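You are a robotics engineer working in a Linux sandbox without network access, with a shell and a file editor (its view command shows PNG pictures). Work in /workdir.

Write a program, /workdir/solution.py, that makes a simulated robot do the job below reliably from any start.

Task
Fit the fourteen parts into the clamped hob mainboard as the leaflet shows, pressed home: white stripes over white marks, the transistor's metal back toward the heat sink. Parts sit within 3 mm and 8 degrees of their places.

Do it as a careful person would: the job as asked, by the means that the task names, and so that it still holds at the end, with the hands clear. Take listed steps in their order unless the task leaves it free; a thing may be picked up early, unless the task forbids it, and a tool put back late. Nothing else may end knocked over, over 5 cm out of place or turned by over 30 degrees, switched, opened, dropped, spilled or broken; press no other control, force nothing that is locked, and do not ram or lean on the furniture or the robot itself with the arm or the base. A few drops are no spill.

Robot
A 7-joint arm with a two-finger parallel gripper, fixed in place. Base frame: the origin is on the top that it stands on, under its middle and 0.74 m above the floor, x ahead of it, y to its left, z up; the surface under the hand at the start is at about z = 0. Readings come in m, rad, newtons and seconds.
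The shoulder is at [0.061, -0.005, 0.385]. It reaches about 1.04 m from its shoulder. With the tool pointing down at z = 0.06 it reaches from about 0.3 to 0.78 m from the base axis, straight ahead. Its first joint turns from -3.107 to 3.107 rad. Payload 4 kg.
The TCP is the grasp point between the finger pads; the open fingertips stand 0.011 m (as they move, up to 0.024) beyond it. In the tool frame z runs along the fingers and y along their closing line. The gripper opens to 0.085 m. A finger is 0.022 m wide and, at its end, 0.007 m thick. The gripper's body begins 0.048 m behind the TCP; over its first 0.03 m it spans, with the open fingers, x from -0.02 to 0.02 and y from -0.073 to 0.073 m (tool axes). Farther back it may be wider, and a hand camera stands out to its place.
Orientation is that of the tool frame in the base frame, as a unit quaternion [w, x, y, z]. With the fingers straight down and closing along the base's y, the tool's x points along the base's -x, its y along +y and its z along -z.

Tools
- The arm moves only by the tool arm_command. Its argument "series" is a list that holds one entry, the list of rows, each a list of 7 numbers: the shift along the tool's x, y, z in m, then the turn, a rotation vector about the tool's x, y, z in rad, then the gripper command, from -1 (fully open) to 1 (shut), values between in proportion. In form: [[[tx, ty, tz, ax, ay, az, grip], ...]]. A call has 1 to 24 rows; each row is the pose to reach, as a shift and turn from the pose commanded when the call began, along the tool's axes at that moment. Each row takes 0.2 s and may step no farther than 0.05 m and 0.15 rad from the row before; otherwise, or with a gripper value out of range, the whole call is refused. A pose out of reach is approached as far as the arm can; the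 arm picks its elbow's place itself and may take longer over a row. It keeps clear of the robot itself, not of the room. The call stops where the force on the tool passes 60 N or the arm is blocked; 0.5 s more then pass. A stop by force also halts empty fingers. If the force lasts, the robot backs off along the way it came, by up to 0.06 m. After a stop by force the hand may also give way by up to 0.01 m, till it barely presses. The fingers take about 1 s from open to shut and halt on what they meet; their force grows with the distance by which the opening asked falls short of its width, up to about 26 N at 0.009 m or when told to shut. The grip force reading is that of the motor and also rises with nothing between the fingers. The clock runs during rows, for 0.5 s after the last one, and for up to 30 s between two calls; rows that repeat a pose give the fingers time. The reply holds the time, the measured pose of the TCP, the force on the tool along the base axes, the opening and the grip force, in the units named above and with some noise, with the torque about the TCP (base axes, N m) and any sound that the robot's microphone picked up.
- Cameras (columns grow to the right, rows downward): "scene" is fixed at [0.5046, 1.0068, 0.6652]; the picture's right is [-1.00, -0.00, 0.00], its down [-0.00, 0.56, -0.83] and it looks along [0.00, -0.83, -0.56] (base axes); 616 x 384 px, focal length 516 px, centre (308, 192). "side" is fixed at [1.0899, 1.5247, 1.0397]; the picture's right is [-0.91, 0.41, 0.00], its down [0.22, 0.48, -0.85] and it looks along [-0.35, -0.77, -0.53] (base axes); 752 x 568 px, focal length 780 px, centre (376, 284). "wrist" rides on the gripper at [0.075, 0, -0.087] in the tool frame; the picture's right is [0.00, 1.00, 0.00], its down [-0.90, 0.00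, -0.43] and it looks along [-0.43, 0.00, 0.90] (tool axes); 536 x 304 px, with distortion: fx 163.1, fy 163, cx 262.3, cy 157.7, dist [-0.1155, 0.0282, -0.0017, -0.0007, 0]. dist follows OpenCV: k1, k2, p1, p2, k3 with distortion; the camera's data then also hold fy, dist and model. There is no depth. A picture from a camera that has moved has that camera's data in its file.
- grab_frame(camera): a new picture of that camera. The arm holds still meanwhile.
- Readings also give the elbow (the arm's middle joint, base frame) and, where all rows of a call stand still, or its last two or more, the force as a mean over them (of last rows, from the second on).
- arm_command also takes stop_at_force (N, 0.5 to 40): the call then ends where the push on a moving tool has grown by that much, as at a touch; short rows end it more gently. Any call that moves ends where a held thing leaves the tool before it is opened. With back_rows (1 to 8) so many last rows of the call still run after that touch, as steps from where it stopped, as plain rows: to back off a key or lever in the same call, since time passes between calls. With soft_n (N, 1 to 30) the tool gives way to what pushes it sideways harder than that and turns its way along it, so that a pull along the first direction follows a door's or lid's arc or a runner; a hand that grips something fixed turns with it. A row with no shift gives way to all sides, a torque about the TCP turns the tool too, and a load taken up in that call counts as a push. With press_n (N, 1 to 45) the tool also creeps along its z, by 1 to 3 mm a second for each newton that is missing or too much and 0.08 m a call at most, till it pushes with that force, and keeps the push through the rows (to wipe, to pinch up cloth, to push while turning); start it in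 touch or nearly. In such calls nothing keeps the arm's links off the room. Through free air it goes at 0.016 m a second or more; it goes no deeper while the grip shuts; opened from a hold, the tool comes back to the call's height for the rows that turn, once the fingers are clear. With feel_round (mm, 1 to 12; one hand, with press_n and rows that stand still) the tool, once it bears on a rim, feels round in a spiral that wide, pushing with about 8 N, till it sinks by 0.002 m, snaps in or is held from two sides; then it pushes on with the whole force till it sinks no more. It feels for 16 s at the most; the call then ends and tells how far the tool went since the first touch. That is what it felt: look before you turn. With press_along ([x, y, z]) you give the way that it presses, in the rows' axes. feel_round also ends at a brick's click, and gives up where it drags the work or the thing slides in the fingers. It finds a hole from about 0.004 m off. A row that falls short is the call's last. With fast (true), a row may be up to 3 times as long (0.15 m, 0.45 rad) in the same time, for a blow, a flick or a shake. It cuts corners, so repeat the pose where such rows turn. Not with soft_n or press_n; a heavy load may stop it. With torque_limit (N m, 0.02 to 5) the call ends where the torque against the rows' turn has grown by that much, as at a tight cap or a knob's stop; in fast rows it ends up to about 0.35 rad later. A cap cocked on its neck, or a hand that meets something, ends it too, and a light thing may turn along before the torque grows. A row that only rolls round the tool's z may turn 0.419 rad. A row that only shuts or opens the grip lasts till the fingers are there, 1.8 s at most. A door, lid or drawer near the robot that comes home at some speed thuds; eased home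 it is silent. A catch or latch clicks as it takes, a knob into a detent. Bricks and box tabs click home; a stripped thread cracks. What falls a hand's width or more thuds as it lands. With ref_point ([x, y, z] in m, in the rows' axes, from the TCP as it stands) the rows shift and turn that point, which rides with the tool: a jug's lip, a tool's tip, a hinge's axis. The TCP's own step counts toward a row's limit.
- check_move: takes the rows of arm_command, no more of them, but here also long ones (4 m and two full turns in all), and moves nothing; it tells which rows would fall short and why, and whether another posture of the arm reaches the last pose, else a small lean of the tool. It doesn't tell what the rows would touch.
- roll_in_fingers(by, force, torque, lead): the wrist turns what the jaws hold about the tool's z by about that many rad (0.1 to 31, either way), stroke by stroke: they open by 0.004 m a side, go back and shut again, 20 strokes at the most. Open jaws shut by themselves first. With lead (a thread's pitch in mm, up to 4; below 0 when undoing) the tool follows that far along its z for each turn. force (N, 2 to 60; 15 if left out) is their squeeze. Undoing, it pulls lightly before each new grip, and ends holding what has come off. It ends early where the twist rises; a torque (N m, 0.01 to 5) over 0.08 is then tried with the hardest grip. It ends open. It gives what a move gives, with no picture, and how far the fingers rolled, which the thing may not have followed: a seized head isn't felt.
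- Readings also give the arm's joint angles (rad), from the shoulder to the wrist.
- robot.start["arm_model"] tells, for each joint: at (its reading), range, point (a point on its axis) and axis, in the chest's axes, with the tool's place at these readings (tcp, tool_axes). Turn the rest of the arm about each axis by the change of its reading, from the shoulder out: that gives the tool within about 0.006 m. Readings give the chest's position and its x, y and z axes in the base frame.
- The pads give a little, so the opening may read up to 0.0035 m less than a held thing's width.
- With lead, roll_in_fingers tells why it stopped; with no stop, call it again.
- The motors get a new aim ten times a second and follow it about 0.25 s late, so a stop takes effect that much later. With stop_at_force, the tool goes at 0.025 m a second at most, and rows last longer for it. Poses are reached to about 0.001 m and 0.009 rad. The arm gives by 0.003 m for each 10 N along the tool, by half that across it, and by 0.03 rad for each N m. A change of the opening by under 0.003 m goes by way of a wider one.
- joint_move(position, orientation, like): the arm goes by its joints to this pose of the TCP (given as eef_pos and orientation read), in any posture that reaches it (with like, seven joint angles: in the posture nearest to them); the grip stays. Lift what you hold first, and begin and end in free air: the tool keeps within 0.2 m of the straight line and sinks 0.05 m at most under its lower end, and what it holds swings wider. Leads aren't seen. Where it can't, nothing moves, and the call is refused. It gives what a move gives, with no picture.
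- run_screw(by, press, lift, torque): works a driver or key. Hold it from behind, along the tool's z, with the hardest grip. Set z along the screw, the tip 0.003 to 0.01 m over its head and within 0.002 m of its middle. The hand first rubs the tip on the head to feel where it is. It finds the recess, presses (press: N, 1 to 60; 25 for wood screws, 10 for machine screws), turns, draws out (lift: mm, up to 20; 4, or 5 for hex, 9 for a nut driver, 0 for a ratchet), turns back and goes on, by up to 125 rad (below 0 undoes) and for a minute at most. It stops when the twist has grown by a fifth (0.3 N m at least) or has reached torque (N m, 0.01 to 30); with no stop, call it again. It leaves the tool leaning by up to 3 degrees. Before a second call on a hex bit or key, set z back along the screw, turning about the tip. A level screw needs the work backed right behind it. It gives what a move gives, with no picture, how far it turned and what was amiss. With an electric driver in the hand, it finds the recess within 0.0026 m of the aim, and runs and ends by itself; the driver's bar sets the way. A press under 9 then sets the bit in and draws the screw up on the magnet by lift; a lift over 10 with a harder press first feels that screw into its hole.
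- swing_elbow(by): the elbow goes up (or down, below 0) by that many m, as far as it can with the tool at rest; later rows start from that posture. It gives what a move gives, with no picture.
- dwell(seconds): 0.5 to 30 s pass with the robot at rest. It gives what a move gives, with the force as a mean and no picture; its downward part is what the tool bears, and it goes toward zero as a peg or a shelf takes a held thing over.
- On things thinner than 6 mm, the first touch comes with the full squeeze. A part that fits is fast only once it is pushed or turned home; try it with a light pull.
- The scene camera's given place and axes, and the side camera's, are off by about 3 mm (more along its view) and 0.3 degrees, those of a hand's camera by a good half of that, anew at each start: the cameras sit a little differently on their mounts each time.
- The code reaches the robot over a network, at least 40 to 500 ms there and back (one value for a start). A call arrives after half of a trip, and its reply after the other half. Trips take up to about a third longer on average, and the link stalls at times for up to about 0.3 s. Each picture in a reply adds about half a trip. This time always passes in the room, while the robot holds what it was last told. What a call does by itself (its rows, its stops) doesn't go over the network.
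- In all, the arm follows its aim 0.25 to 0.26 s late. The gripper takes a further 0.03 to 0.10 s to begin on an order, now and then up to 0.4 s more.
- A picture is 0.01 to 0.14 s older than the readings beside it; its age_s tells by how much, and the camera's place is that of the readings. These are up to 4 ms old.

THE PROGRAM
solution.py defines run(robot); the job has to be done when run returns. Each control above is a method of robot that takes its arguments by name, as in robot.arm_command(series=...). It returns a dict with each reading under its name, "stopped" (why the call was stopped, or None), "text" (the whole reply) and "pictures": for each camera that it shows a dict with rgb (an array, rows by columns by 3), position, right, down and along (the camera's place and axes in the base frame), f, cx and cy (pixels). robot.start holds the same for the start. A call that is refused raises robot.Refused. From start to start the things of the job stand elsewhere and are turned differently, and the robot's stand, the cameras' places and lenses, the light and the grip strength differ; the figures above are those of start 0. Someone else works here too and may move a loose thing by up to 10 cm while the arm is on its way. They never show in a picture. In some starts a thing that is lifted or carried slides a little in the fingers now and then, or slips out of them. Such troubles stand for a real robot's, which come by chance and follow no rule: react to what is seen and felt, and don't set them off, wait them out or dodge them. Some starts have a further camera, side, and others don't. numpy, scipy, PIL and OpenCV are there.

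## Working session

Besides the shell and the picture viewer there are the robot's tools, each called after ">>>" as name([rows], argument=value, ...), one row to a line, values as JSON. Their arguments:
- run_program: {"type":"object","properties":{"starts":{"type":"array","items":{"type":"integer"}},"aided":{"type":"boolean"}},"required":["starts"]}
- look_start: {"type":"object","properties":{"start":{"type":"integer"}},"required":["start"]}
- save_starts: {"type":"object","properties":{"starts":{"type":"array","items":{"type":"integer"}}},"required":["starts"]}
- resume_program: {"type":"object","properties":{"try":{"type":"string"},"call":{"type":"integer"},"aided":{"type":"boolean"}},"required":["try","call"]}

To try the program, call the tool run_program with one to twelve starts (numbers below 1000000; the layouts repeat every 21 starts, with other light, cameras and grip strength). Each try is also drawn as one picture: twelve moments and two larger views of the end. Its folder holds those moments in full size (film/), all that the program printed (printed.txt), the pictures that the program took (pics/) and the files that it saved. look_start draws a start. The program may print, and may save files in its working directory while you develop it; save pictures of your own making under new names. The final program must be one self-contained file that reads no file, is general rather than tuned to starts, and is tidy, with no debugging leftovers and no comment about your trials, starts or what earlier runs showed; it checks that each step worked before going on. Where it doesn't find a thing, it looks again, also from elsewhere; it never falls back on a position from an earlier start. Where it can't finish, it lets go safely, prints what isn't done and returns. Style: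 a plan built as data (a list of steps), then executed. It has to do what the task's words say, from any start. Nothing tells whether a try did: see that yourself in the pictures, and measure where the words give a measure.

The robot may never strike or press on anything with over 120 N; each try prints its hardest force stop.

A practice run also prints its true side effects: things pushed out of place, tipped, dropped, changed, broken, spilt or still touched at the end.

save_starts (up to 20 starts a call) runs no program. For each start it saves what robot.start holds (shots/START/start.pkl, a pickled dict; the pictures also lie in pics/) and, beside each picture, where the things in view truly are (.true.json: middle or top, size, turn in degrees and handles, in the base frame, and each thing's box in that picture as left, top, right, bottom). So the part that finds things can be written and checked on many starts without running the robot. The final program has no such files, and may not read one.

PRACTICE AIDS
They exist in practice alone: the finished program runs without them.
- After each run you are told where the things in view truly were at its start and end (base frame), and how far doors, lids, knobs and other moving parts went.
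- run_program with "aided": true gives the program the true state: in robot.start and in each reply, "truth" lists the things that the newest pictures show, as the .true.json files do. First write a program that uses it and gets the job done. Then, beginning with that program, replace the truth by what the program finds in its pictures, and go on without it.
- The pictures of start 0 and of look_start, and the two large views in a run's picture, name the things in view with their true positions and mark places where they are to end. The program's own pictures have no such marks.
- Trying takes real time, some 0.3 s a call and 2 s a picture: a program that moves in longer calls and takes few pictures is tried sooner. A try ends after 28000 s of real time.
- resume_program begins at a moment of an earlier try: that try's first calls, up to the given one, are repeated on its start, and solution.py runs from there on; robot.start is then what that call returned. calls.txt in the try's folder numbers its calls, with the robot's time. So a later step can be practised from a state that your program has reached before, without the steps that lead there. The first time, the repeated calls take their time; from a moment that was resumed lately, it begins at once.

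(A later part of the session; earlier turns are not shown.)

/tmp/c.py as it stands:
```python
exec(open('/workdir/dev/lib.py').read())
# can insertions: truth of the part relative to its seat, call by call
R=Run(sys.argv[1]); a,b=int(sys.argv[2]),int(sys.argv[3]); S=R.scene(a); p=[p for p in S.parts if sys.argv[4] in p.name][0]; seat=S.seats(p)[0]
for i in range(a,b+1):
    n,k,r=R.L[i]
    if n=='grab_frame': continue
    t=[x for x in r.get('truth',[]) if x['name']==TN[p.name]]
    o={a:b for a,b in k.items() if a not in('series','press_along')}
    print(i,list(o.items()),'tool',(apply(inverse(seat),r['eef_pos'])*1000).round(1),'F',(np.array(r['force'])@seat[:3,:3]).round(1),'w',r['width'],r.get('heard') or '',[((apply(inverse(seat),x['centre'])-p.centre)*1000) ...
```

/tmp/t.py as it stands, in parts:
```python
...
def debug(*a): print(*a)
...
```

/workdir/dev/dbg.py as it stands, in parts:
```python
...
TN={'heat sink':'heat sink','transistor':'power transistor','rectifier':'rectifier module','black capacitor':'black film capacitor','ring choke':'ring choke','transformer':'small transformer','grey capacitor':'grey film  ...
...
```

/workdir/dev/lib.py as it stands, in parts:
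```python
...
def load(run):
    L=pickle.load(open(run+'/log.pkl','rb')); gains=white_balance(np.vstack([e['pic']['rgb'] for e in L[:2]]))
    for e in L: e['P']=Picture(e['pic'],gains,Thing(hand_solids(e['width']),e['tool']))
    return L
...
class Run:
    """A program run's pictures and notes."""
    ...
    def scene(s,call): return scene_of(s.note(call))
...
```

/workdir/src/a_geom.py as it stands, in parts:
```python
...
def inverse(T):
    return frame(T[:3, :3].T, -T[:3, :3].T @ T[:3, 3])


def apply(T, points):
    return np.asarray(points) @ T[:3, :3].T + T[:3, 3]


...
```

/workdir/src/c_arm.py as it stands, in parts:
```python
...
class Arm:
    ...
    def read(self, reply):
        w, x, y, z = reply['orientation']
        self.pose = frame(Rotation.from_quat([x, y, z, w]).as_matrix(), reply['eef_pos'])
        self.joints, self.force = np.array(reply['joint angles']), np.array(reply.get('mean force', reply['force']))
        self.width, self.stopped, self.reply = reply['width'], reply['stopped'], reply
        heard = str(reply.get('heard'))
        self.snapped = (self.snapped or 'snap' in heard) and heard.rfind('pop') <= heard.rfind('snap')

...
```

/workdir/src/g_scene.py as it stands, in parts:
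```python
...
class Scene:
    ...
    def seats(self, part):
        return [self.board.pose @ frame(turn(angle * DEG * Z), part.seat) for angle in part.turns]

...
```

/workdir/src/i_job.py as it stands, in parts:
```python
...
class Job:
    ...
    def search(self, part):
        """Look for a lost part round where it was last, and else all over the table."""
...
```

```bash
cd /workdir && python3 /tmp/c.py 014_start8 584 600 purple | sed -E 's/  +/ /g'; echo;  python3 /tmp/c.py 014_start8 728 750 blue | sed -E 's/  +/ /g'; echo; python3 /tmp/c.py 014_start0 588 608 purple | sed -E 's/  +/ /g'
```

```text
584 [('stop_at_force', 3)] tool [-5.1 18.9 46.4] F [-0. -0.3 -0.1] w 0.012 [[0, 0, 15, 1, 15]]
585 [('stop_at_force', 3)] tool [-3.7 18.1 39.1] F [ 0.4 -0.5 0.2] w 0.012 [[2, 0, 8, 1, 15]]
586 [('stop_at_force', 2.5)] tool [-4.4 18.8 38.1] F [0.5 0.2 0.1] w 0.012 [[1, 0, 7, 2, 15]]
587 [] tool [-4.3 18.8 38.1] F [-1.4 0.3 3. ] w 0.012 [[1, 0, 7, 2, 15]]
588 [] tool [-4.4 18.9 38.1] F [-0.9 0.9 1.8] w 0.012 [[1, 0, 7, 2, 15]]
589 [('press_n', 9)] tool [-4.6 19. 38. ] F [-0.1 0.7 9.8] w 0.012 [[1, 0, 7, 2, 15]]
590 [] tool [-4.3 18.8 38.1] F [-1.3 0.8 5.6] w 0.012 [[1, 0, 7, 2, 15]]
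591 [] tool [-4.4 18.9 38.1] F [-0.1 -0.4 3.2] w 0.012 [[1, 0, 7, 2, 15]]
592 [('press_n', 2.5)] tool [-4.6 18.8 38.1] F [1. 1. 3.8] w 0.012 [[1, 0, 7, 2, 15]]
593 [('press_n', 2.5)] tool [-4.6 18.7 38.1] F [2.8 1.4 0.8] w 0.012 [[1, 0, 7, 2, 15]]
594 [('press_n', 2.5)] tool [-4.6 18.7 38.1] F [3.2 0.2 3.5] w 0.012 [[1, 0, 7, 2, 15]]
595 [('press_n', 2.5)] tool [-4.5 18.8 38.1] F [0.8 0.6 2.3] w 0.012 [[1, 0, 7, 2, 15]]
596 [('press_n', 2.5)] tool [-3.1 19.3 36.4] F [-0.3 0.1 2.3] w 0.012 [[2, 1, 5, 1, 15]]
597 [] tool [-3. 19.3 36.3] F [-0.5 -0.8 1.7] w 0.012 [[2, 1, 5, 1, 15]]
598 [] tool [-2.5 18.5 36.6] F [0.4 0.1 0.6] w 0.012 [[2, 0, 5, 1, 15]]
599 [] tool [-2.5 18.5 36.5] F [-1.1 0.6 0.8] w 0.0167 [[1, -18, -2, 90, 15]]
600 [] tool [-3.6 19.5 53.6] F [-0.1 -0.4 -0.1] w 0.0167 [[1, -18, -2, 90, 15]]

728 [('stop_at_force', 3)] tool [ -3.8 -19.5 39.6] F [ 0.4 0.1 -0.3] w 0.0149 [[0, 0, 7, 0, -12]]
729 [('stop_at_force', 2.5)] tool [ -4.2 -20.3 37.9] F [0.2 0.1 0.8] w 0.0149 [[0, 0, 5, 3, -11]]
730 [] tool [ -4.2 -20.3 37.9] F [1.1 0.9 0.2] w 0.0149 [[0, 0, 5, 3, -11]]
731 [] tool [ -4.2 -20.5 37.8] F [0.1 0.2 6.1] w 0.0149 [[0, 0, 5, 4, -11]]
732 [] tool [ -4. -20.4 38. ] F [-2. 1.3 0.4] w 0.0149 [[0, 0, 6, 3, -12]]
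733 [] tool [ -4.2 -20.3 37.9] F [-0.4 -0.1 6.1] w 0.0149 [[0, 0, 6, 3, -12]]
734 [('press_n', 9)] tool [ -4.2 -20.3 37.9] F [ 1.1 -1.7 7.1] w 0.0149 [[0, 0, 6, 3, -12]]
735 [] tool [ -4.2 -20.2 38. ] F [-0.6 0.1 0.6] w 0.0149 [[0, 0, 6, 3, -12]]
736 [] tool [ -4.3 -20.2 38. ] F [ 1.2 -0.8 3.8] w 0.0149 [[0, 0, 6, 3, -12]]
737 [] tool [ -4.3 -20.2 38. ] F [ 1.4 -1.4 4.4] w 0.0149 [[0, 0, 6, 3, -12]]
738 [] tool [ -4.2 -20.2 38. ] F [ 1.3 -0.1 1. ] w 0.0149 [[0, 0, 6, 3, -12]]
739 [('press_n', 2.5)] tool [ -4. -20.4 38. ] F [-1.2 0.9 1.8] w 0.0149 [[0, 0, 6, 3, -11]]
740 [('press_n', 2.5)] tool [ -4. -20.5 38. ] F [-2.5 2.6 2.6] w 0.0149 [[0, 0, 6, 3, -11]]
741 [('press_n', 2.5)] tool [ -3.7 -20.5 38. ] F [-3.5 2.3 1.9] w 0.0149 [[0, 0, 6, 3, -11]]
742 [('press_n', 2.5)] tool [ -3.9 -20.5 38. ] F [-2.2 2.6 2.6] w 0.0149 [[0, 0, 6, 3, -11]]
743 [('press_n', 2.5)] tool [ -4. -20.5 38. ] F [-1.2 0.8 2.9] w 0.0149 [[0, 0, 6, 3, -11]]
744 [('press_n', 2.5)] tool [ -4.1 -20.3 38. ] F [-1. 0.4 3.6] w 0.0149 [[0, 0, 6, 3, -11]]
745 [('press_n', 2.5)] tool [ -4.3 -20.2 38.1] F [ 2.5 -1. 0.9] w 0.0149 [[0, 0, 6, 3, -12]]
746 [('press_n', 2.5)] tool [ -4.5 -20.2 38.1] F [ 4.6 -1.1 3.2] w 0.0149 [[0, 0, 6, 3, -12]]
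747 [] tool [ -4.4 -20.3 38.1] F [2.8 0.1 1. ] w 0.0149 [[0, 0, 6, 3, -12]]
748 [] tool [ -4.2 -20.2 38.2] F [ 1.1 0.5 -3. ] w 0.0149 [[0, 0, 6, 3, -11]]
749 [] tool [ -4.1 -20.3 38.2] F [-1.7 1.3 -0.4] w 0.0149 [[0, 0, 6, 3, -11]]
750 [] tool [ -3.9 -20.4 38.1] F [ 0.4 0.2 -0.7] w 0.0194 [[-1, -8, 4, 35, 0]]

588 [('stop_at_force', 3)] tool [-2.9 18.5 38.8] F [ 1.1 -0.3 1.2] w 0.012 [[1, 0, 8, 0, 13]]
589 [('stop_at_force', 2.5)] tool [-3.2 19. 37.6] F [ 0.6 -0.4 0.1] w 0.012 [[1, 0, 7, 1, 13]]
590 [] tool [-3.4 19.1 37.5] F [ 3. -1.5 4.2] w 0.012 [[1, 0, 7, 1, 13]]
591 [] tool [-3. 18.8 37.2] F [ 0.4 -0.8 -0.4] w 0.012 [[1, 0, 7, 1, 13]]
592 [] tool [-3.3 18.8 36.2] F [-0.2 -0.1 0.8] w 0.012 [[1, 0, 6, 1, 13]]
593 [] tool [-3.3 18.8 36.2] F [ 0.1 -0.1 0.2] w 0.012 [[1, 0, 6, 1, 13]]
594 [('press_n', 9)] tool [-3.5 19.3 35.8] F [ 0.4 -0.6 7.8] w 0.012 [[1, 0, 5, 1, 13]]
595 [] tool [-3.3 19.2 35.9] F [-2. -1.3 3.3] w 0.012 [[1, 0, 5, 1, 12]]
596 [] tool [-3.3 19. 36. ] F [-0.9 0.5 3. ] w 0.012 [[1, 0, 5, 0, 12]]
597 [] tool [-3.4 19.1 35.9] F [-1. 0.1 2.4] w 0.012 [[1, 0, 5, 0, 12]]
598 [('press_n', 2.5)] tool [-3.4 19. 36. ] F [0.1 0.9 0.9] w 0.012 [[1, 0, 5, 0, 12]]
599 [('press_n', 2.5)] tool [-3.7 19.1 35.9] F [ 2.4 -0.4 4. ] w 0.012 [[1, 0, 5, 0, 13]]
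600 [('press_n', 2.5)] tool [-3.8 19. 35.9] F [4. 0.1 4.1] w 0.012 [[1, 0, 5, 0, 13]]
601 [('press_n', 2.5)] tool [-3.7 19.1 35.9] F [3.4 0.1 2.1] w 0.012 [[1, 0, 5, 0, 12]]
602 [('press_n', 2.5)] tool [-3.5 19.1 35.9] F [ 0.9 -0.1 3.4] w 0.012 [[1, 0, 5, 0, 12]]
603 [('press_n', 2.5)] tool [-3.5 19.1 35.9] F [ 0.6 -1. 2.1] w 0.012 [[1, 0, 5, 0, 12]]
604 [('press_n', 2.5)] tool [-3.3 19.1 36. ] F [-2.7 -1.1 2.2] w 0.012 [[1, 0, 5, 0, 12]]
605 [('press_n', 2.5)] tool [-3.1 19.3 35.9] F [-4. -0.7 3.8] w 0.012 [[1, 0, 5, 1, 12]]
606 [] tool [-3.3 19.1 36. ] F [-2.7 -0.7 2.8] w 0.012 [[1, 0, 5, 1, 12]]
607 [] tool [-3.4 19.1 36. ] F [-0.3 0.6 -0.8] w 0.012 [[1, 0, 5, 0, 12]]
608 [] tool [-3.4 19.1 36.9] F [ 1. -0.4 0.8] w 0.0172 [[0, 1, 6, 2, 0]]
```

```bash
cd /workdir && cat > /tmp/sl.py <<'EOF'
import re,glob
for f in sorted(glob.glob('runs/014_*/debug.txt')):
    cur=None
    for l in open(f):
        if ' move ' in l: name=l.split(' move ')[1].split(' plug')[0]; cur=None
        if ' pressed ' in l: cur=[l.split('pressed')[1].split(']')[0]+']']
        if ' slide ' in l and cur is not None:
            v=[float(x) for x in re.findall(r'-?\d+\.?\d*',l.split('slide')[1])]; cur.append('%.1f,%.1f,%.1f(%.1f/%.1f)'%(v[0],v[1],v[2],v[3],v[5]))
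        if 'top touch' in l and cur: print(f[9:16],name,' '.join(cur),'=>',l.split('top touch')[1].strip()); cur=None
EOF
python3 /tmp/sl.py | sed -E 's/  +/ /g'
```

```text
start0/ buzzer [ 0. -0.1 5.3] -0.1,-0.1,5.3(-2.5/2.4) 0.0,-0.1,5.3(-3.2/2.6) 0.1,-0.1,5.3(-2.8/2.1) 0.0,-0.2,5.4(-0.5/2.5) 0.0,-0.2,5.3(2.4/1.8) 0.0,-0.2,5.3(3.1/1.8) => [-0.4 0.1 4.6] True 0
start0/ purple can [-1. -0.3 5.7] -1.0,-0.2,5.8(-0.5/2.1) -1.0,-0.3,5.7(-2.7/3.0) -1.0,-0.3,5.7(-4.2/2.9) -1.0,-0.3,5.7(-3.4/2.7) -1.0,-0.3,5.7(-1.3/2.2) -1.0,-0.3,5.7(-0.8/2.8) -1.0,-0.3,5.8(2.3/2.4) -1.0,-0.3,5.7(3.9/2.8) => [0.5 0.4 5.1] True 0
start0/ blue can [ 1.1 -0.2 6.7] 1.1,-0.2,7.0(-1.2/2.0) 1.2,-0.2,7.1(-2.7/2.3) 1.3,-0.3,7.0(-2.0/2.4) 1.3,-0.3,7.1(-0.6/2.9) 1.2,-0.3,7.0(1.5/2.4) 0.1,-0.1,7.4(2.5/2.6) 0.0,-0.0,7.3(3.8/3.1) => [-0.2 -0.9 4.9] True 0
start12 ring choke [ 0.5 -0.1 6.8] 0.3,-0.1,6.8(-1.3/2.7) 0.3,-0.2,6.8(-2.9/2.3) 0.3,-0.1,6.9(-2.2/2.6) 0.2,-0.1,6.9(-0.1/2.4) 0.2,-0.1,6.6(2.1/1.8) -0.6,-0.0,6.1(2.2/2.1) -1.0,-0.1,6.1(2.7/2.1) => [-0.6 -0.4 5.2] True 0
start12 buzzer [-0.1 0.2 5.2] -0.2,0.1,5.2(-1.9/2.4) -0.3,0.2,5.3(-4.3/3.1) -0.2,0.2,5.2(-2.8/2.0) -0.3,0.3,5.3(-1.0/2.9) -0.3,0.2,5.3(0.5/2.7) -0.4,0.2,5.4(2.2/2.9) -1.1,0.2,5.2(3.0/2.6) => [-0.2 -1.1 5.4] True 0
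start12 purple can [-0.5 -1.1 7.9] -0.4,-1.0,7.9(-1.8/2.5) -0.5,-1.0,7.9(-3.9/2.5) -0.5,-1.0,7.9(-2.6/2.2) -0.4,-1.1,7.9(-1.0/2.3) -0.5,-1.1,7.9(1.1/2.5) -0.5,-1.1,8.0(2.9/2.2) => [ 0.4 -0.6 -1.2] False 0
start12 purple can [ 0. -0.5 5.2] 0.1,-0.6,5.1(-2.1/2.6) 0.2,-0.5,5.1(-3.7/2.8) 0.2,-0.6,5.1(-2.9/2.6) 0.2,-0.6,5.1(-2.0/2.3) 0.1,-0.5,5.1(-0.7/2.1) 0.1,-0.6,5.1(1.2/2.8) 0.3,-0.6,5.0(2.9/3.0) 0.1,-0.6,5.0(4.8/3.0) => [0.8 0.3 5.4] True 0
start12 blue can [-1.2 -2.6 3.4] -1.2,-2.7,3.3(-2.3/2.9) -1.3,-2.9,3.2(-4.3/2.2) -1.3,-2.8,3.3(-2.8/2.0) -1.3,-2.8,3.3(-1.3/1.7) -1.3,-2.8,3.2(1.2/3.1) -1.1,-2.6,3.2(3.2/2.2) => [-1. -0.1 5.9] True 0
start14 relay [ 0. -3.6 2.3] -0.0,-3.5,2.3(-2.5/2.9) -0.0,-3.6,2.3(-3.4/2.5) -0.0,-3.5,2.3(-2.7/2.4) 0.0,-3.6,2.3(-0.9/2.2) 0.1,-3.6,2.3(0.6/2.5) -0.0,-3.6,2.3(3.9/2.5) => [ 1.1 -1.2 3.3] True 16
start2/ buzzer [-0.6 0.9 4.7] -0.6,0.9,5.0(-1.1/2.9) 0.2,0.6,5.4(-2.6/1.8) 0.3,0.6,5.3(-0.9/2.9) -0.4,0.9,5.1(0.5/2.4) -1.6,1.0,5.3(1.7/2.8) -2.1,1.2,5.1(2.5/2.7) -2.4,1.2,5.1(3.0/2.5) => [-0.2 -0.2 0.3] False 16
start2/ purple can [-0.6 0.9 8.3] -0.6,0.9,8.3(-2.6/2.8) 2.4,0.4,8.3(-3.4/1.9) 0.8,1.1,6.5(-0.1/1.7) => [-0.6 1.2 5.5] True 16
start8/ buzzer [-0.8 -0.5 6.1] -0.8,-0.6,6.1(-2.0/1.9) -0.6,-0.6,6.1(-4.4/2.9) -0.7,-0.5,6.0(-2.4/3.0) -0.9,-0.4,6.1(-1.5/2.1) -0.8,-0.5,6.0(0.3/2.9) -1.0,-0.3,6.1(2.4/1.9) -0.9,-0.3,6.1(3.7/3.0) => [0.5 0.2 5. ] True 0
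start8/ purple can [-0.4 0.2 7.7] -0.5,0.3,7.7(-2.0/2.7) -0.4,0.3,7.7(-2.6/2.2) -0.4,0.3,7.7(-2.7/3.2) -0.5,0.2,7.7(-0.6/2.9) -1.9,0.2,6.0(-0.1/1.2) => [-0.7 -0.8 0. ] False 0
start8/ purple can [-1.4 0.9 6.4] -0.3,0.1,6.5(-1.1/2.7) 0.3,0.2,6.8(-2.7/2.2) 0.2,0.1,6.8(-1.2/2.2) 0.3,0.0,6.8(1.1/2.4) 0.2,0.2,6.8(3.6/2.6) => [ 1.2 -1.2 4.8] True 0
start8/ blue can [-0.1 -1.2 6.6] -0.0,-1.2,6.7(-1.2/2.4) -0.0,-1.3,6.7(-2.3/2.5) 0.1,-1.3,6.7(-3.9/2.0) -0.0,-1.4,6.6(-2.9/2.1) -0.0,-1.3,6.7(-1.3/2.9) 0.0,-1.2,6.7(-0.5/3.3) -0.0,-1.3,6.7(1.4/2.4) -0.1,-1.2,6.7(4.4/2.8) => [ 1. -0.6 -0.2] False 0
start8/ blue can [-0.3 0.2 6.2] 0.6,-0.1,6.6(-1.4/2.1) 1.1,-0.2,6.5(-2.1/2.9) 1.2,-0.4,6.7(-3.1/2.2) 1.3,-0.3,6.7(-0.9/2.5) 0.9,-0.3,6.4(1.1/2.2) -0.1,-0.5,6.6(1.4/2.8) -0.2,-0.7,6.6(2.9/2.6) => [ 0.6 -0.1 4.9] True 0
```

```bash
cd /workdir && cat > /tmp/st.py <<'EOF'
import pickle,glob,numpy as np
from scipy.spatial.transform import Rotation
A=[];B=[]
for f in glob.glob('runs/014_*/log.pkl'):
    L,N=pickle.load(open(f,'rb'))
    for (n0,k0,r0),(n,k,r) in zip(L,L[1:]):
        if n=='arm_command' and n0=='arm_command' and set(k)=={'series'} and set(k0)=={'series'} and len(k['series'][0])==3 and 'mean force' in r and 'mean force' in r0 and k['series'][0][0]==k['series'][0][2] and k['series'][0][0][6]==1:
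            if np.linalg.norm(np.subtract(r['eef_pos'],r0['eef_pos']))<0.00035:
                w,x,y,z=r['orientation']; R=Rotation.from_quat([x,y,z,w]).as_matrix()
                A.append(k['series'][0][0][:3]); B.append(np.subtract(r['mean force'],r0['mean force'])@R)
A=np.array(A);B=np.array(B);print(len(A)); K=np.linalg.lstsq(A,-B,rcond=None)[0]; print(K.round(),(A@K+B).std(0),B.std(0))
EOF
python3 /tmp/st.py
cat > /tmp/zz.py <<'EOF'
exec(open('/workdir/dev/lib.py').read())
import re
for run in sys.argv[1:]:
    R=Run(run); S=R.scene(10000); out=[]; name=None
    for l in open(f'runs/{run}/debug.txt'):
        if ' move ' in l: name=re.search(r' move (.*) (plug_in|set_down|clip_in)',l).group(1)
        if ' firm ' in l or (' top press' in l or ' pressed ' in l) and 'True' in l:
            i=int(l.split()[0][1:])-1; p=[p for p in S.parts if p.name==name][0]; seat=S.seats(p)[0]
            t=[x for x in R.L[i][2].get('truth',[]) if x['name']==TN[name]]
            if t: out.append('%s %d/%d'%(name[:5],round(((apply(inverse(seat),t[0]['centre'])-p.centre)*1000)[2]),t[0]['tilt']))
    print(run,' '.join(out))
EOF
python3 /tmp/zz.py 014_start0 014_start2 014_start6 014_start8 014_start12 014_start14
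```

```text
200
[[2462. -345.  -73.]
 [  75. 2087. -373.]
 [  25. -148. 2628.]] [1.08851675 0.96765285 1.29845782] [1.97906679 1.53149518 2.87176833]
014_start0 heat  0/0 trans 0/1 recti 0/1 black 0/0 ring  0/1 trans 0/0 grey  0/3 contr 0/0 relay 0/1 yello 0/0 fuse 4/2 buzze 0/0 purpl -1/0 blue  -1/0
014_start2 heat  1/1 trans 0/1 recti 0/0 black 0/0 ring  0/1 trans 0/1 grey  1/1 contr 0/1 yello 0/1 fuse 4/104 buzze 0/1 purpl -1/0 blue  0/4
014_start6 heat  1/0 trans 0/1 recti 0/1 ring  1/4 trans 0/0 grey  0/0 contr 0/1 relay 1/0 yello 0/2
014_start8 heat  0/0 trans 0/0 recti 1/4 black 0/0 ring  0/0 trans 0/0 grey  0/0 contr 1/1 relay 0/2 yello 0/1 fuse 4/2 buzze 0/1 purpl -1/1 blue  -1/1
014_start12 heat  0/0 trans 0/1 recti 0/4 black 0/0 ring  0/0 trans 0/1 grey  1/1 contr 0/2 relay 1/1 yello 0/1 fuse 4/93 buzze 0/0 purpl -1/1 blue  -1/0
014_start14 heat  1/0 trans 0/2 recti 0/2 black 0/0 ring  1/1 trans 0/0 grey  0/2 contr 0/0 relay 0/1 yello 1/0 fuse 4/1
```

```bash
cd /workdir && ls && wc -l src/*.py dev/*.py && cat build.sh && cat src/a_geom.py src/b_parts.py
```

```text
__pycache__
build.sh
debug.txt
dev
old
pics
runs
shots
solution.py
src
start0
tab.py
up.py
v
    90 src/a_geom.py
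   204 src/b_parts.py
   200 src/c_arm.py
   127 src/d_world.py
   217 src/e_board.py
   202 src/f_sight.py
   183 src/g_scene.py
   116 src/g_travel.py
   195 src/h_plan.py
   403 src/i_job.py
    25 dev/b0.py
    49 dev/ba0.py
    84 dev/base.py
    75 dev/board.py
    16 dev/c1.py
     9 dev/calls.py
    40 dev/dbg.py
    31 dev/e1.py
    58 dev/e2.py
    44 dev/e3.py
     4 dev/ed.py
    16 dev/ex.py
    25 dev/fake.py
    76 dev/fk.py
    25 dev/fk2.py
    12 dev/insp.py
    45 dev/kin.py
    48 dev/lay.py
    69 dev/lib.py
    13 dev/m2.py
     5 dev/m3.py
    18 dev/m4.py
    12 dev/mont.py
    16 dev/o1.py
     6 dev/o2.py
    12 dev/pics.py
    16 dev/presses.py
     8 dev/raw.py
    18 dev/s0.py
     4 dev/s1.py
    12 dev/s2.py
    14 dev/s3.py
    14 dev/scenes.py
    17 dev/servo.py
    16 dev/slips.py
    12 dev/sv.py
    11 dev/t.py
    12 dev/t1.py
    32 dev/t2.py
    11 dev/t2r.py
    32 dev/t3.py
    20 dev/t4.py
    23 dev/t5.py
    23 dev/t6.py
     3 dev/tags.py
     8 dev/tail.py
   230 dev/x1.py
    49 dev/x2.py
    54 dev/x3.py
  3409 total
#!/bin/bash
cd /workdir; cat src/a_geom.py dev/dbg.py $(ls src/[b-z]_*.py) "$@" dev/tail.py > solution.py; python3 -m py_compile solution.py
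import collections
import functools
import itertools
from dataclasses import dataclass, replace

import cv2
import numpy as np
from scipy.optimize import least_squares
from scipy.spatial import ConvexHull
from scipy.spatial.transform import Rotation

MM = 0.001
DEG = np.pi / 180
X, Y, Z = np.eye(3)


# ---------------------------------------------------------------- geometry

def unit(v):
    return np.asarray(v, float) / (np.linalg.norm(v) + 1e-12)


def turn(vector):
    return cv2.Rodrigues(np.asarray(vector, float))[0]


def turn_vector(R):
    return Rotation.from_matrix(R).as_rotvec()


def wrap(angle):
    return (angle + np.pi) % (2 * np.pi) - np.pi


def frame(R=None, at=(0, 0, 0)):
    T = np.eye(4)
    T[:3, 3] = at
    if R is not None:
        T[:3, :3] = R
    return T


def inverse(T):
    return frame(T[:3, :3].T, -T[:3, :3].T @ T[:3, 3])


def apply(T, points):
    return np.asarray(points) @ T[:3, :3].T + T[:3, 3]


def shifted(T, by):
    return frame(T[:3, :3], T[:3, 3] + by)


def turned(T, vector, about):
    R = turn(vector)
    return frame(R @ T[:3, :3], about + R @ (T[:3, 3] - about))


def gap(A, B):
    """Distance and angle between two poses."""
    return np.linalg.norm(A[:3, 3] - B[:3, 3]), np.linalg.norm(turn_vector(A[:3, :3].T @ B[:3, :3]))


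def between(A, B, s):
    R = A[:3, :3] @ turn(s * turn_vector(A[:3, :3].T @ B[:3, :3]))
    return frame(R, A[:3, 3] + s * (B[:3, 3] - A[:3, 3]))


def swing(a, b):
    """The smallest rotation that takes direction a to direction b."""
    axis = np.cross(a, b)
    angle = np.arctan2(np.linalg.norm(axis), np.dot(a, b))
    return turn(angle * unit(axis if angle < 3.1415 else np.cross(a, X if abs(a[0]) < 0.9 else Y)))


def lattice(*axes):
    return np.array(list(itertools.product(*axes)), float)


def box_skin(low, high, step):
    """Points on the surface of a box."""
    points = lattice(*[np.linspace(a, b, int(np.ceil((b - a) / step)) + 1) for a, b in zip(low, high)])
    return points[(np.isclose(points, low) | np.isclose(points, high)).any(1)]


def tube_skin(radius, heights, count=14):
    angles = np.arange(count) * 2 * np.pi / count
    return np.array([[radius * np.cos(a), radius * np.sin(a), z] for z in heights for a in angles])



# ---------------------------------------------------------------- what things look like, in mm

PIN = 6 * MM
BOARD_SIZE = np.array([216, 133]) * MM
BOARD_TOP = 20 * MM
FOAM_SIZE = np.array([190, 146]) * MM
FOAM_TOP = 14 * MM
LEAFLET_FOOT = np.array([420, 193]) * MM
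LEAFLET_SLANT = 27 * DEG
SHARP = ('black', 'brown', 'grey', 'white', 'yellow', 'green', 'blue', 'purple', 'mirror')


class Solid:
    """A convex prism of one paint: an outline across one axis, and its ends along that axis."""

    def __init__(self, paint, outline, low, high, axis=2):
        self.paint, self.ends = paint, np.array([low, high]) * MM
        self.outline = np.array(outline, float) * MM
        self.axes = np.eye(3)[[i for i in range(3) if i != axis] + [axis]]
        self.edges = np.roll(self.outline, -1, 0) - self.outline
        self.out = np.array([unit(edge[::-1] * (1, -1)) for edge in self.edges])
        self.out *= np.sign(self.out[0] @ (self.outline[0] - self.outline.mean(0)))
        self.normals = np.vstack([np.c_[self.out, 0 * self.out[:, 0]], -Z, Z]) @ self.axes
        self.offsets = np.r_[(self.out * self.outline).sum(1), self.ends * (-1, 1)]
        self.corners = np.array([(*corner, end) for corner in self.outline for end in self.ends]) @ self.axes

    def patches(self, step):
        """Small pieces of the faces, and strips along their edges, as rows of middle and normal times area."""
        def spread(low, high):
            count = max(1, round(abs(high - low) / step))
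            return low + (high - low) * (np.arange(count) + 0.5) / count

        def rows(flat, heights, normal, area):
            points = np.array([(*point, height) for point in flat for height in heights])
            return np.c_[points @ self.axes, np.tile(normal @ self.axes * area / len(points), (len(points), 1))]

        cap = lattice(*map(spread, self.outline.min(0), self.outline.max(0)))
        cap = cap[(cap @ self.out.T <= self.offsets[:-2]).all(1)]
        lids, heights, tall = list(zip(self.ends[:, None], (-Z, Z))), spread(*self.ends), np.ptp(self.ends)
        faces, strips = [rows(cap, end, way, cv2.contourArea(np.float32(self.outline))) for end, way in lids], []
        for i, (corner, edge) in enumerate(zip(self.outline, self.edges)):
            length, out = np.linalg.norm(edge), np.r_[self.out[i], 0]
            line = corner + np.outer(spread(0, length), edge / length)
            faces.append(rows(line, heights, out, length * tall))
            strips += [rows(line, end, normal, length * MM) for end, way in lids for normal in (way, out)]
            if self.out[i] @ self.out[i - 1] < 0.8:
                strips += [rows([corner], heights, np.r_[self.out[k], 0], tall * MM) for k in (i, i - 1)]
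        return [(self.paint, np.vstack(faces))] + [('edge', np.vstack(strips))] * (self.paint in SHARP)


def block(paint, length, width, low, high, x=0, y=0):
    return Solid(paint, np.array([(-1, -1), (1, -1), (1, 1), (-1, 1)]) * (length / 2, width / 2) + (x, y), low, high)


def arc(radius, start=0, end=337.5, count=16):
    angles = np.linspace(start, end, count) * DEG
    return radius * np.c_[np.cos(angles), np.sin(angles)]


class Thing:
    """Solids that move together."""

    def __init__(self, solids, pose=None):
        self.solids, self.pose = solids, pose
        self.normals = np.vstack([solid.normals for solid in solids]).astype(np.float32)
        self.offsets = np.concatenate([solid.offsets for solid in solids]).astype(np.float32)
        self.starts = np.cumsum([0] + [len(solid.offsets) for solid in solids[:-1]])
        self.corners = np.vstack([solid.corners for solid in solids])
        self.centre = (self.corners.min(0) + self.corners.max(0)) / 2
        self.radius = np.linalg.norm(self.corners - self.centre, axis=1).max()

    def cast(self, eye, rays):
        """For rays from the eye, in the thing's own frame: how far along each it is met, by each solid."""
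        along = self.normals @ rays.T.astype(np.float32) + np.float32(1e-12)
        reach = (self.offsets - self.normals @ eye.astype(np.float32))[:, None] / along
        enter = np.maximum.reduceat(np.where(along < 0, reach, -np.inf), self.starts)
        leave = np.minimum.reduceat(np.where(along < 0, np.inf, reach), self.starts)
        return np.where((enter < leave) & (enter > 0), enter, np.inf)

    def boxes(self):
        bounds = [(solid.corners.min(0), solid.corners.max(0)) for solid in self.solids]
        return [(self.pose @ frame(at=(low + high) / 2), (high - low) / 2) for low, high in bounds]


class Part(Thing):
    """A part's own frame has its origin under the body's middle, z up and x along the board when it is fitted."""

    def __init__(self, name, seat, pins, solids, shape='box', turns=(0, 180), stands=False):
        self.name, self.shape, self.turns, self.stands = name, shape, turns, stands
        self.fitted, self.doubted, self.lost_at = False, False, None
        self.missed, self.failed, self.rested = [], [], []
        self.lead = 0.03 if turns == (0,) else 0.008
        self.seat = np.r_[np.array(seat) * MM, 0]
        body = np.vstack([solid.corners for solid in solids])
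        self.size = np.r_[2 * np.abs(body[:, :2]).max(0), body[:, 2].max()]
        self.middle = Z * self.size[2] / 2
        pins = [np.append(pin, 0)[:2] for pin in pins]
        self.pins = np.array([(*pin, 0) for pin in pins]).reshape(-1, 3) * MM
        super().__init__(solids + [block('pin', 0.6, 0.6, -PIN / MM, -0.5, *pin) for pin in pins])
        self.paints = sorted({'edge'} | {solid.paint for solid in self.solids})
        self.fine, self.coarse = self.surface(self.radius / 14), self.surface(self.radius / 6)
        areas = np.bincount(self.fine[2], np.linalg.norm(self.fine[1], axis=1), len(self.paints))
        weights = {paint: area * (1 if paint == 'black' else 3) for area, paint in zip(areas, self.paints) if paint in PAINTS}
        self.telling = [max(weights, key=weights.get)] + ['metal'] * ('mirror' in self.paints)
        self.hull = self.corners[ConvexHull(self.corners).vertices]
        self.skin = np.vstack([self.coarse[0][::4], self.hull])
        self.rests = self.balances()

    def boxes(self):
        return [(self.pose @ frame(at=self.middle), self.size / 2)]

    def lose(self, place):
        self.pose, self.fitted, self.lost_at = None, False, place

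    def balances(self):
        """The directions in the part's frame that may point up when it lies still on a level surface."""
        planes = ConvexHull(self.hull).equations
        normals, heights = planes[:, :3], -planes[:, :3] @ self.middle - planes[:, 3]
        steady = ((normals * heights[:, None]) @ normals.T - heights < 1e-5).all(1)
        ups = [Z] if self.shape == 'rod' else [Z, -Z, Y, X] if self.shape == 'can' else [Z, -Z]
        for up in -normals[steady][np.argsort(heights[steady])] if self.shape != 'rod' else ():
            if abs(up[2]) < 0.95 and all((turn(angle * DEG * Z) @ up) @ other < 0.9 for angle in self.turns for other in ups[2:]):
                ups.append(up)
        return ups

    def surface(self, step):
        """The middles, the normals times the areas, and the paints' numbers of patches that cover the part."""
        patches = [item for solid in self.solids for item in solid.patches(step)]
        paints = np.concatenate([[self.paints.index(paint)] * len(rows) for paint, rows in patches])
        points, areas = np.hsplit(np.vstack([rows for _, rows in patches]).astype(np.float32), 2)
        outside = points + 0.02 * MM * areas / np.linalg.norm(areas, axis=1, keepdims=True)
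        bare = np.maximum.reduceat(outside @ self.normals.T - self.offsets, self.starts, 1).min(1) > 0
        return points[bare], areas[bare], paints[bare]


def printed_box(paint, length, width, height):
    return [block(paint, length, width, 0, height), block('print', 0.65 * length, 4.5, height - 0.1, height + 0.05)]


def can_capacitor(paint, radius, height):
    stripe = np.vstack([arc(radius + 0.3, 148, 212, 4), [(-0.62 * radius, -0.3 * radius), (-0.62 * radius, 0.3 * radius)]])
    return [Solid(paint, arc(radius), 0, height), Solid('white', stripe, 3, height + 0.05),
            Solid('any', arc(0.6 * radius), 1, height + 0.1)]


def parts_list():
    """The parts in the leaflet's order, with their seats on the board."""
    return [
        Part('heat sink', (-56, 42), (-28, 28),
             [block('metal', 80, 28, 0, 5)] + [block(*fin, x) for x in np.linspace(-39.2, 39.2, 13)
                                               for fin in (('metal', 1.6, 27.8, 4, 31.9), ('ridge', 0.8, 28, 5, 32))], stands=True),
        Part('transistor', (-82, 23), (-5.4, 0, 5.4),
             [block('black', 16, 3.6, 0, 21, y=-0.7), block('mirror', 15.5, 1.4, 0, 20.9, y=1.8), block('ridge', 15, 0.6, 20, 21, y=1.8)], turns=(0,)),
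        Part('rectifier', (-36, 23), (-12.5, -2.5, 5, 12.5),
             [Solid('brown', [(-15, 0), (15, 0), (15, 20), (-10, 20), (-15, 15)], -2.5, 2.5, 1)], turns=(0,)),
        Part('black capacitor', (80, 42), (-15, 15), printed_box('black', 36, 17, 28)),
        Part('ring choke', (24, 42), (-8, 8),
             [block('black', 26, 14, 0, 3), Solid('copper', arc(16.5) + (0, 19.5), -4.5, 4.5, 1),
              Solid('copper', arc(13.5) + (0, 19.5), -7.9, 7.9, 1), Solid('any', arc(7) + (0, 19.5), -8, 8, 1)], 'ring'),
        Part('transformer', (78, 0), ((-6, -6), (6, -6), (-6, 6), (6, 6)),
             [block('black', 17, 17, 0, 2), block('black', 21, 7, 2, 21), block('red', 13.5, 19, 3.5, 18)], stands=True),
        Part('grey capacitor', (20, 0), (-13, 13), printed_box('grey', 32, 19, 30)),
        Part('control card', (-58, -6), (-12, 5, 12),
             [block('black', 30, 4, 0, 4), block('green', 40, 1.6, 4, 28), block('black', 18, 2, 11, 21, -5, -1.8),
              block('any', 10, 0.4, 9, 23, 11, -1)], turns=(0,)),
        Part('relay', (4, -42), (-6, 6), printed_box('white', 19, 16, 16)),
        Part('yellow capacitor', (-34, -42), (-10.5, 10.5), printed_box('yellow', 27, 13, 22)),
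        Part('fuse', (-82, -42), (), [Solid(paint, arc(3.15, 0, 330, 12) + (0, 3.15), low, high, 0) for paint, low, high in
                                      (('metal', -16, -10), ('white', -10, 10), ('metal', 10, 16))], 'rod'),
        Part('buzzer', (93, -42), (-5, 5), [Solid('black', arc(8), 0, 14), Solid('brass', arc(1.9), 1, 14.05)], 'can'),
        Part('purple can', (64, -42), (-2.5, 2.5), can_capacitor('purple', 6, 21), 'can', turns=(0,)),
        Part('blue can', (36, -42), (-3.75, 3.75), can_capacitor('blue', 7.5, 25), 'can', turns=(0,)),
    ]


def board_solids():
    return [block('slate', 253, 147, -20, -1.5), block('orange', 216, 133, -2, 0),
            *[block('any', 14, 14, -2, 3, x) for x in (-112, 112)], *[block('any', 7, 10, 0, 11, x, -42) for x in (-94, -70)],
            block('white', 9, 18, -1, 0.05, 29, -42), block('white', 8, 16, -1, 0.05, 58, -42)]


def foam_solids():
    length, width = FOAM_SIZE / MM
    return [block('pink', length, width, -2, 0), block('shade', length + 1, width + 1, -FOAM_TOP / MM, -1)]


def leaflet_solids():
    """A block whose front is the leaflet's slanting face."""
    return [block('any', LEAFLET_FOOT[0] / MM + 4, 174, 0, 302, y=84)]


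def stand_solids():
    return [block('any', 220, 360, -5, 105, 20, 45), block('any', 120, 120, 0, 500, 60), block('any', 220, 220, 0, 60)]


def hand_solids(width):
    """Generous bounds of what the hand hides from its camera."""
    tip, inner = fingertip(width) / MM, width / 2 / MM
    fingers = [block('any', length, thick + 1, tip - 40, tip - short, y=side * (inner + back + thick / 2))
               for side in (-1, 1) for length, thick, back, short in ((23, 7, 0, -0.5), (16, 7, 7, 6))]
    return fingers + [Solid('any', [(-inner - 17, tip - 33), (inner + 17, tip - 33), (85, -66), (85, -80), (-85, -80), (-85, -66)],
                            -20, 20, 0)]
```

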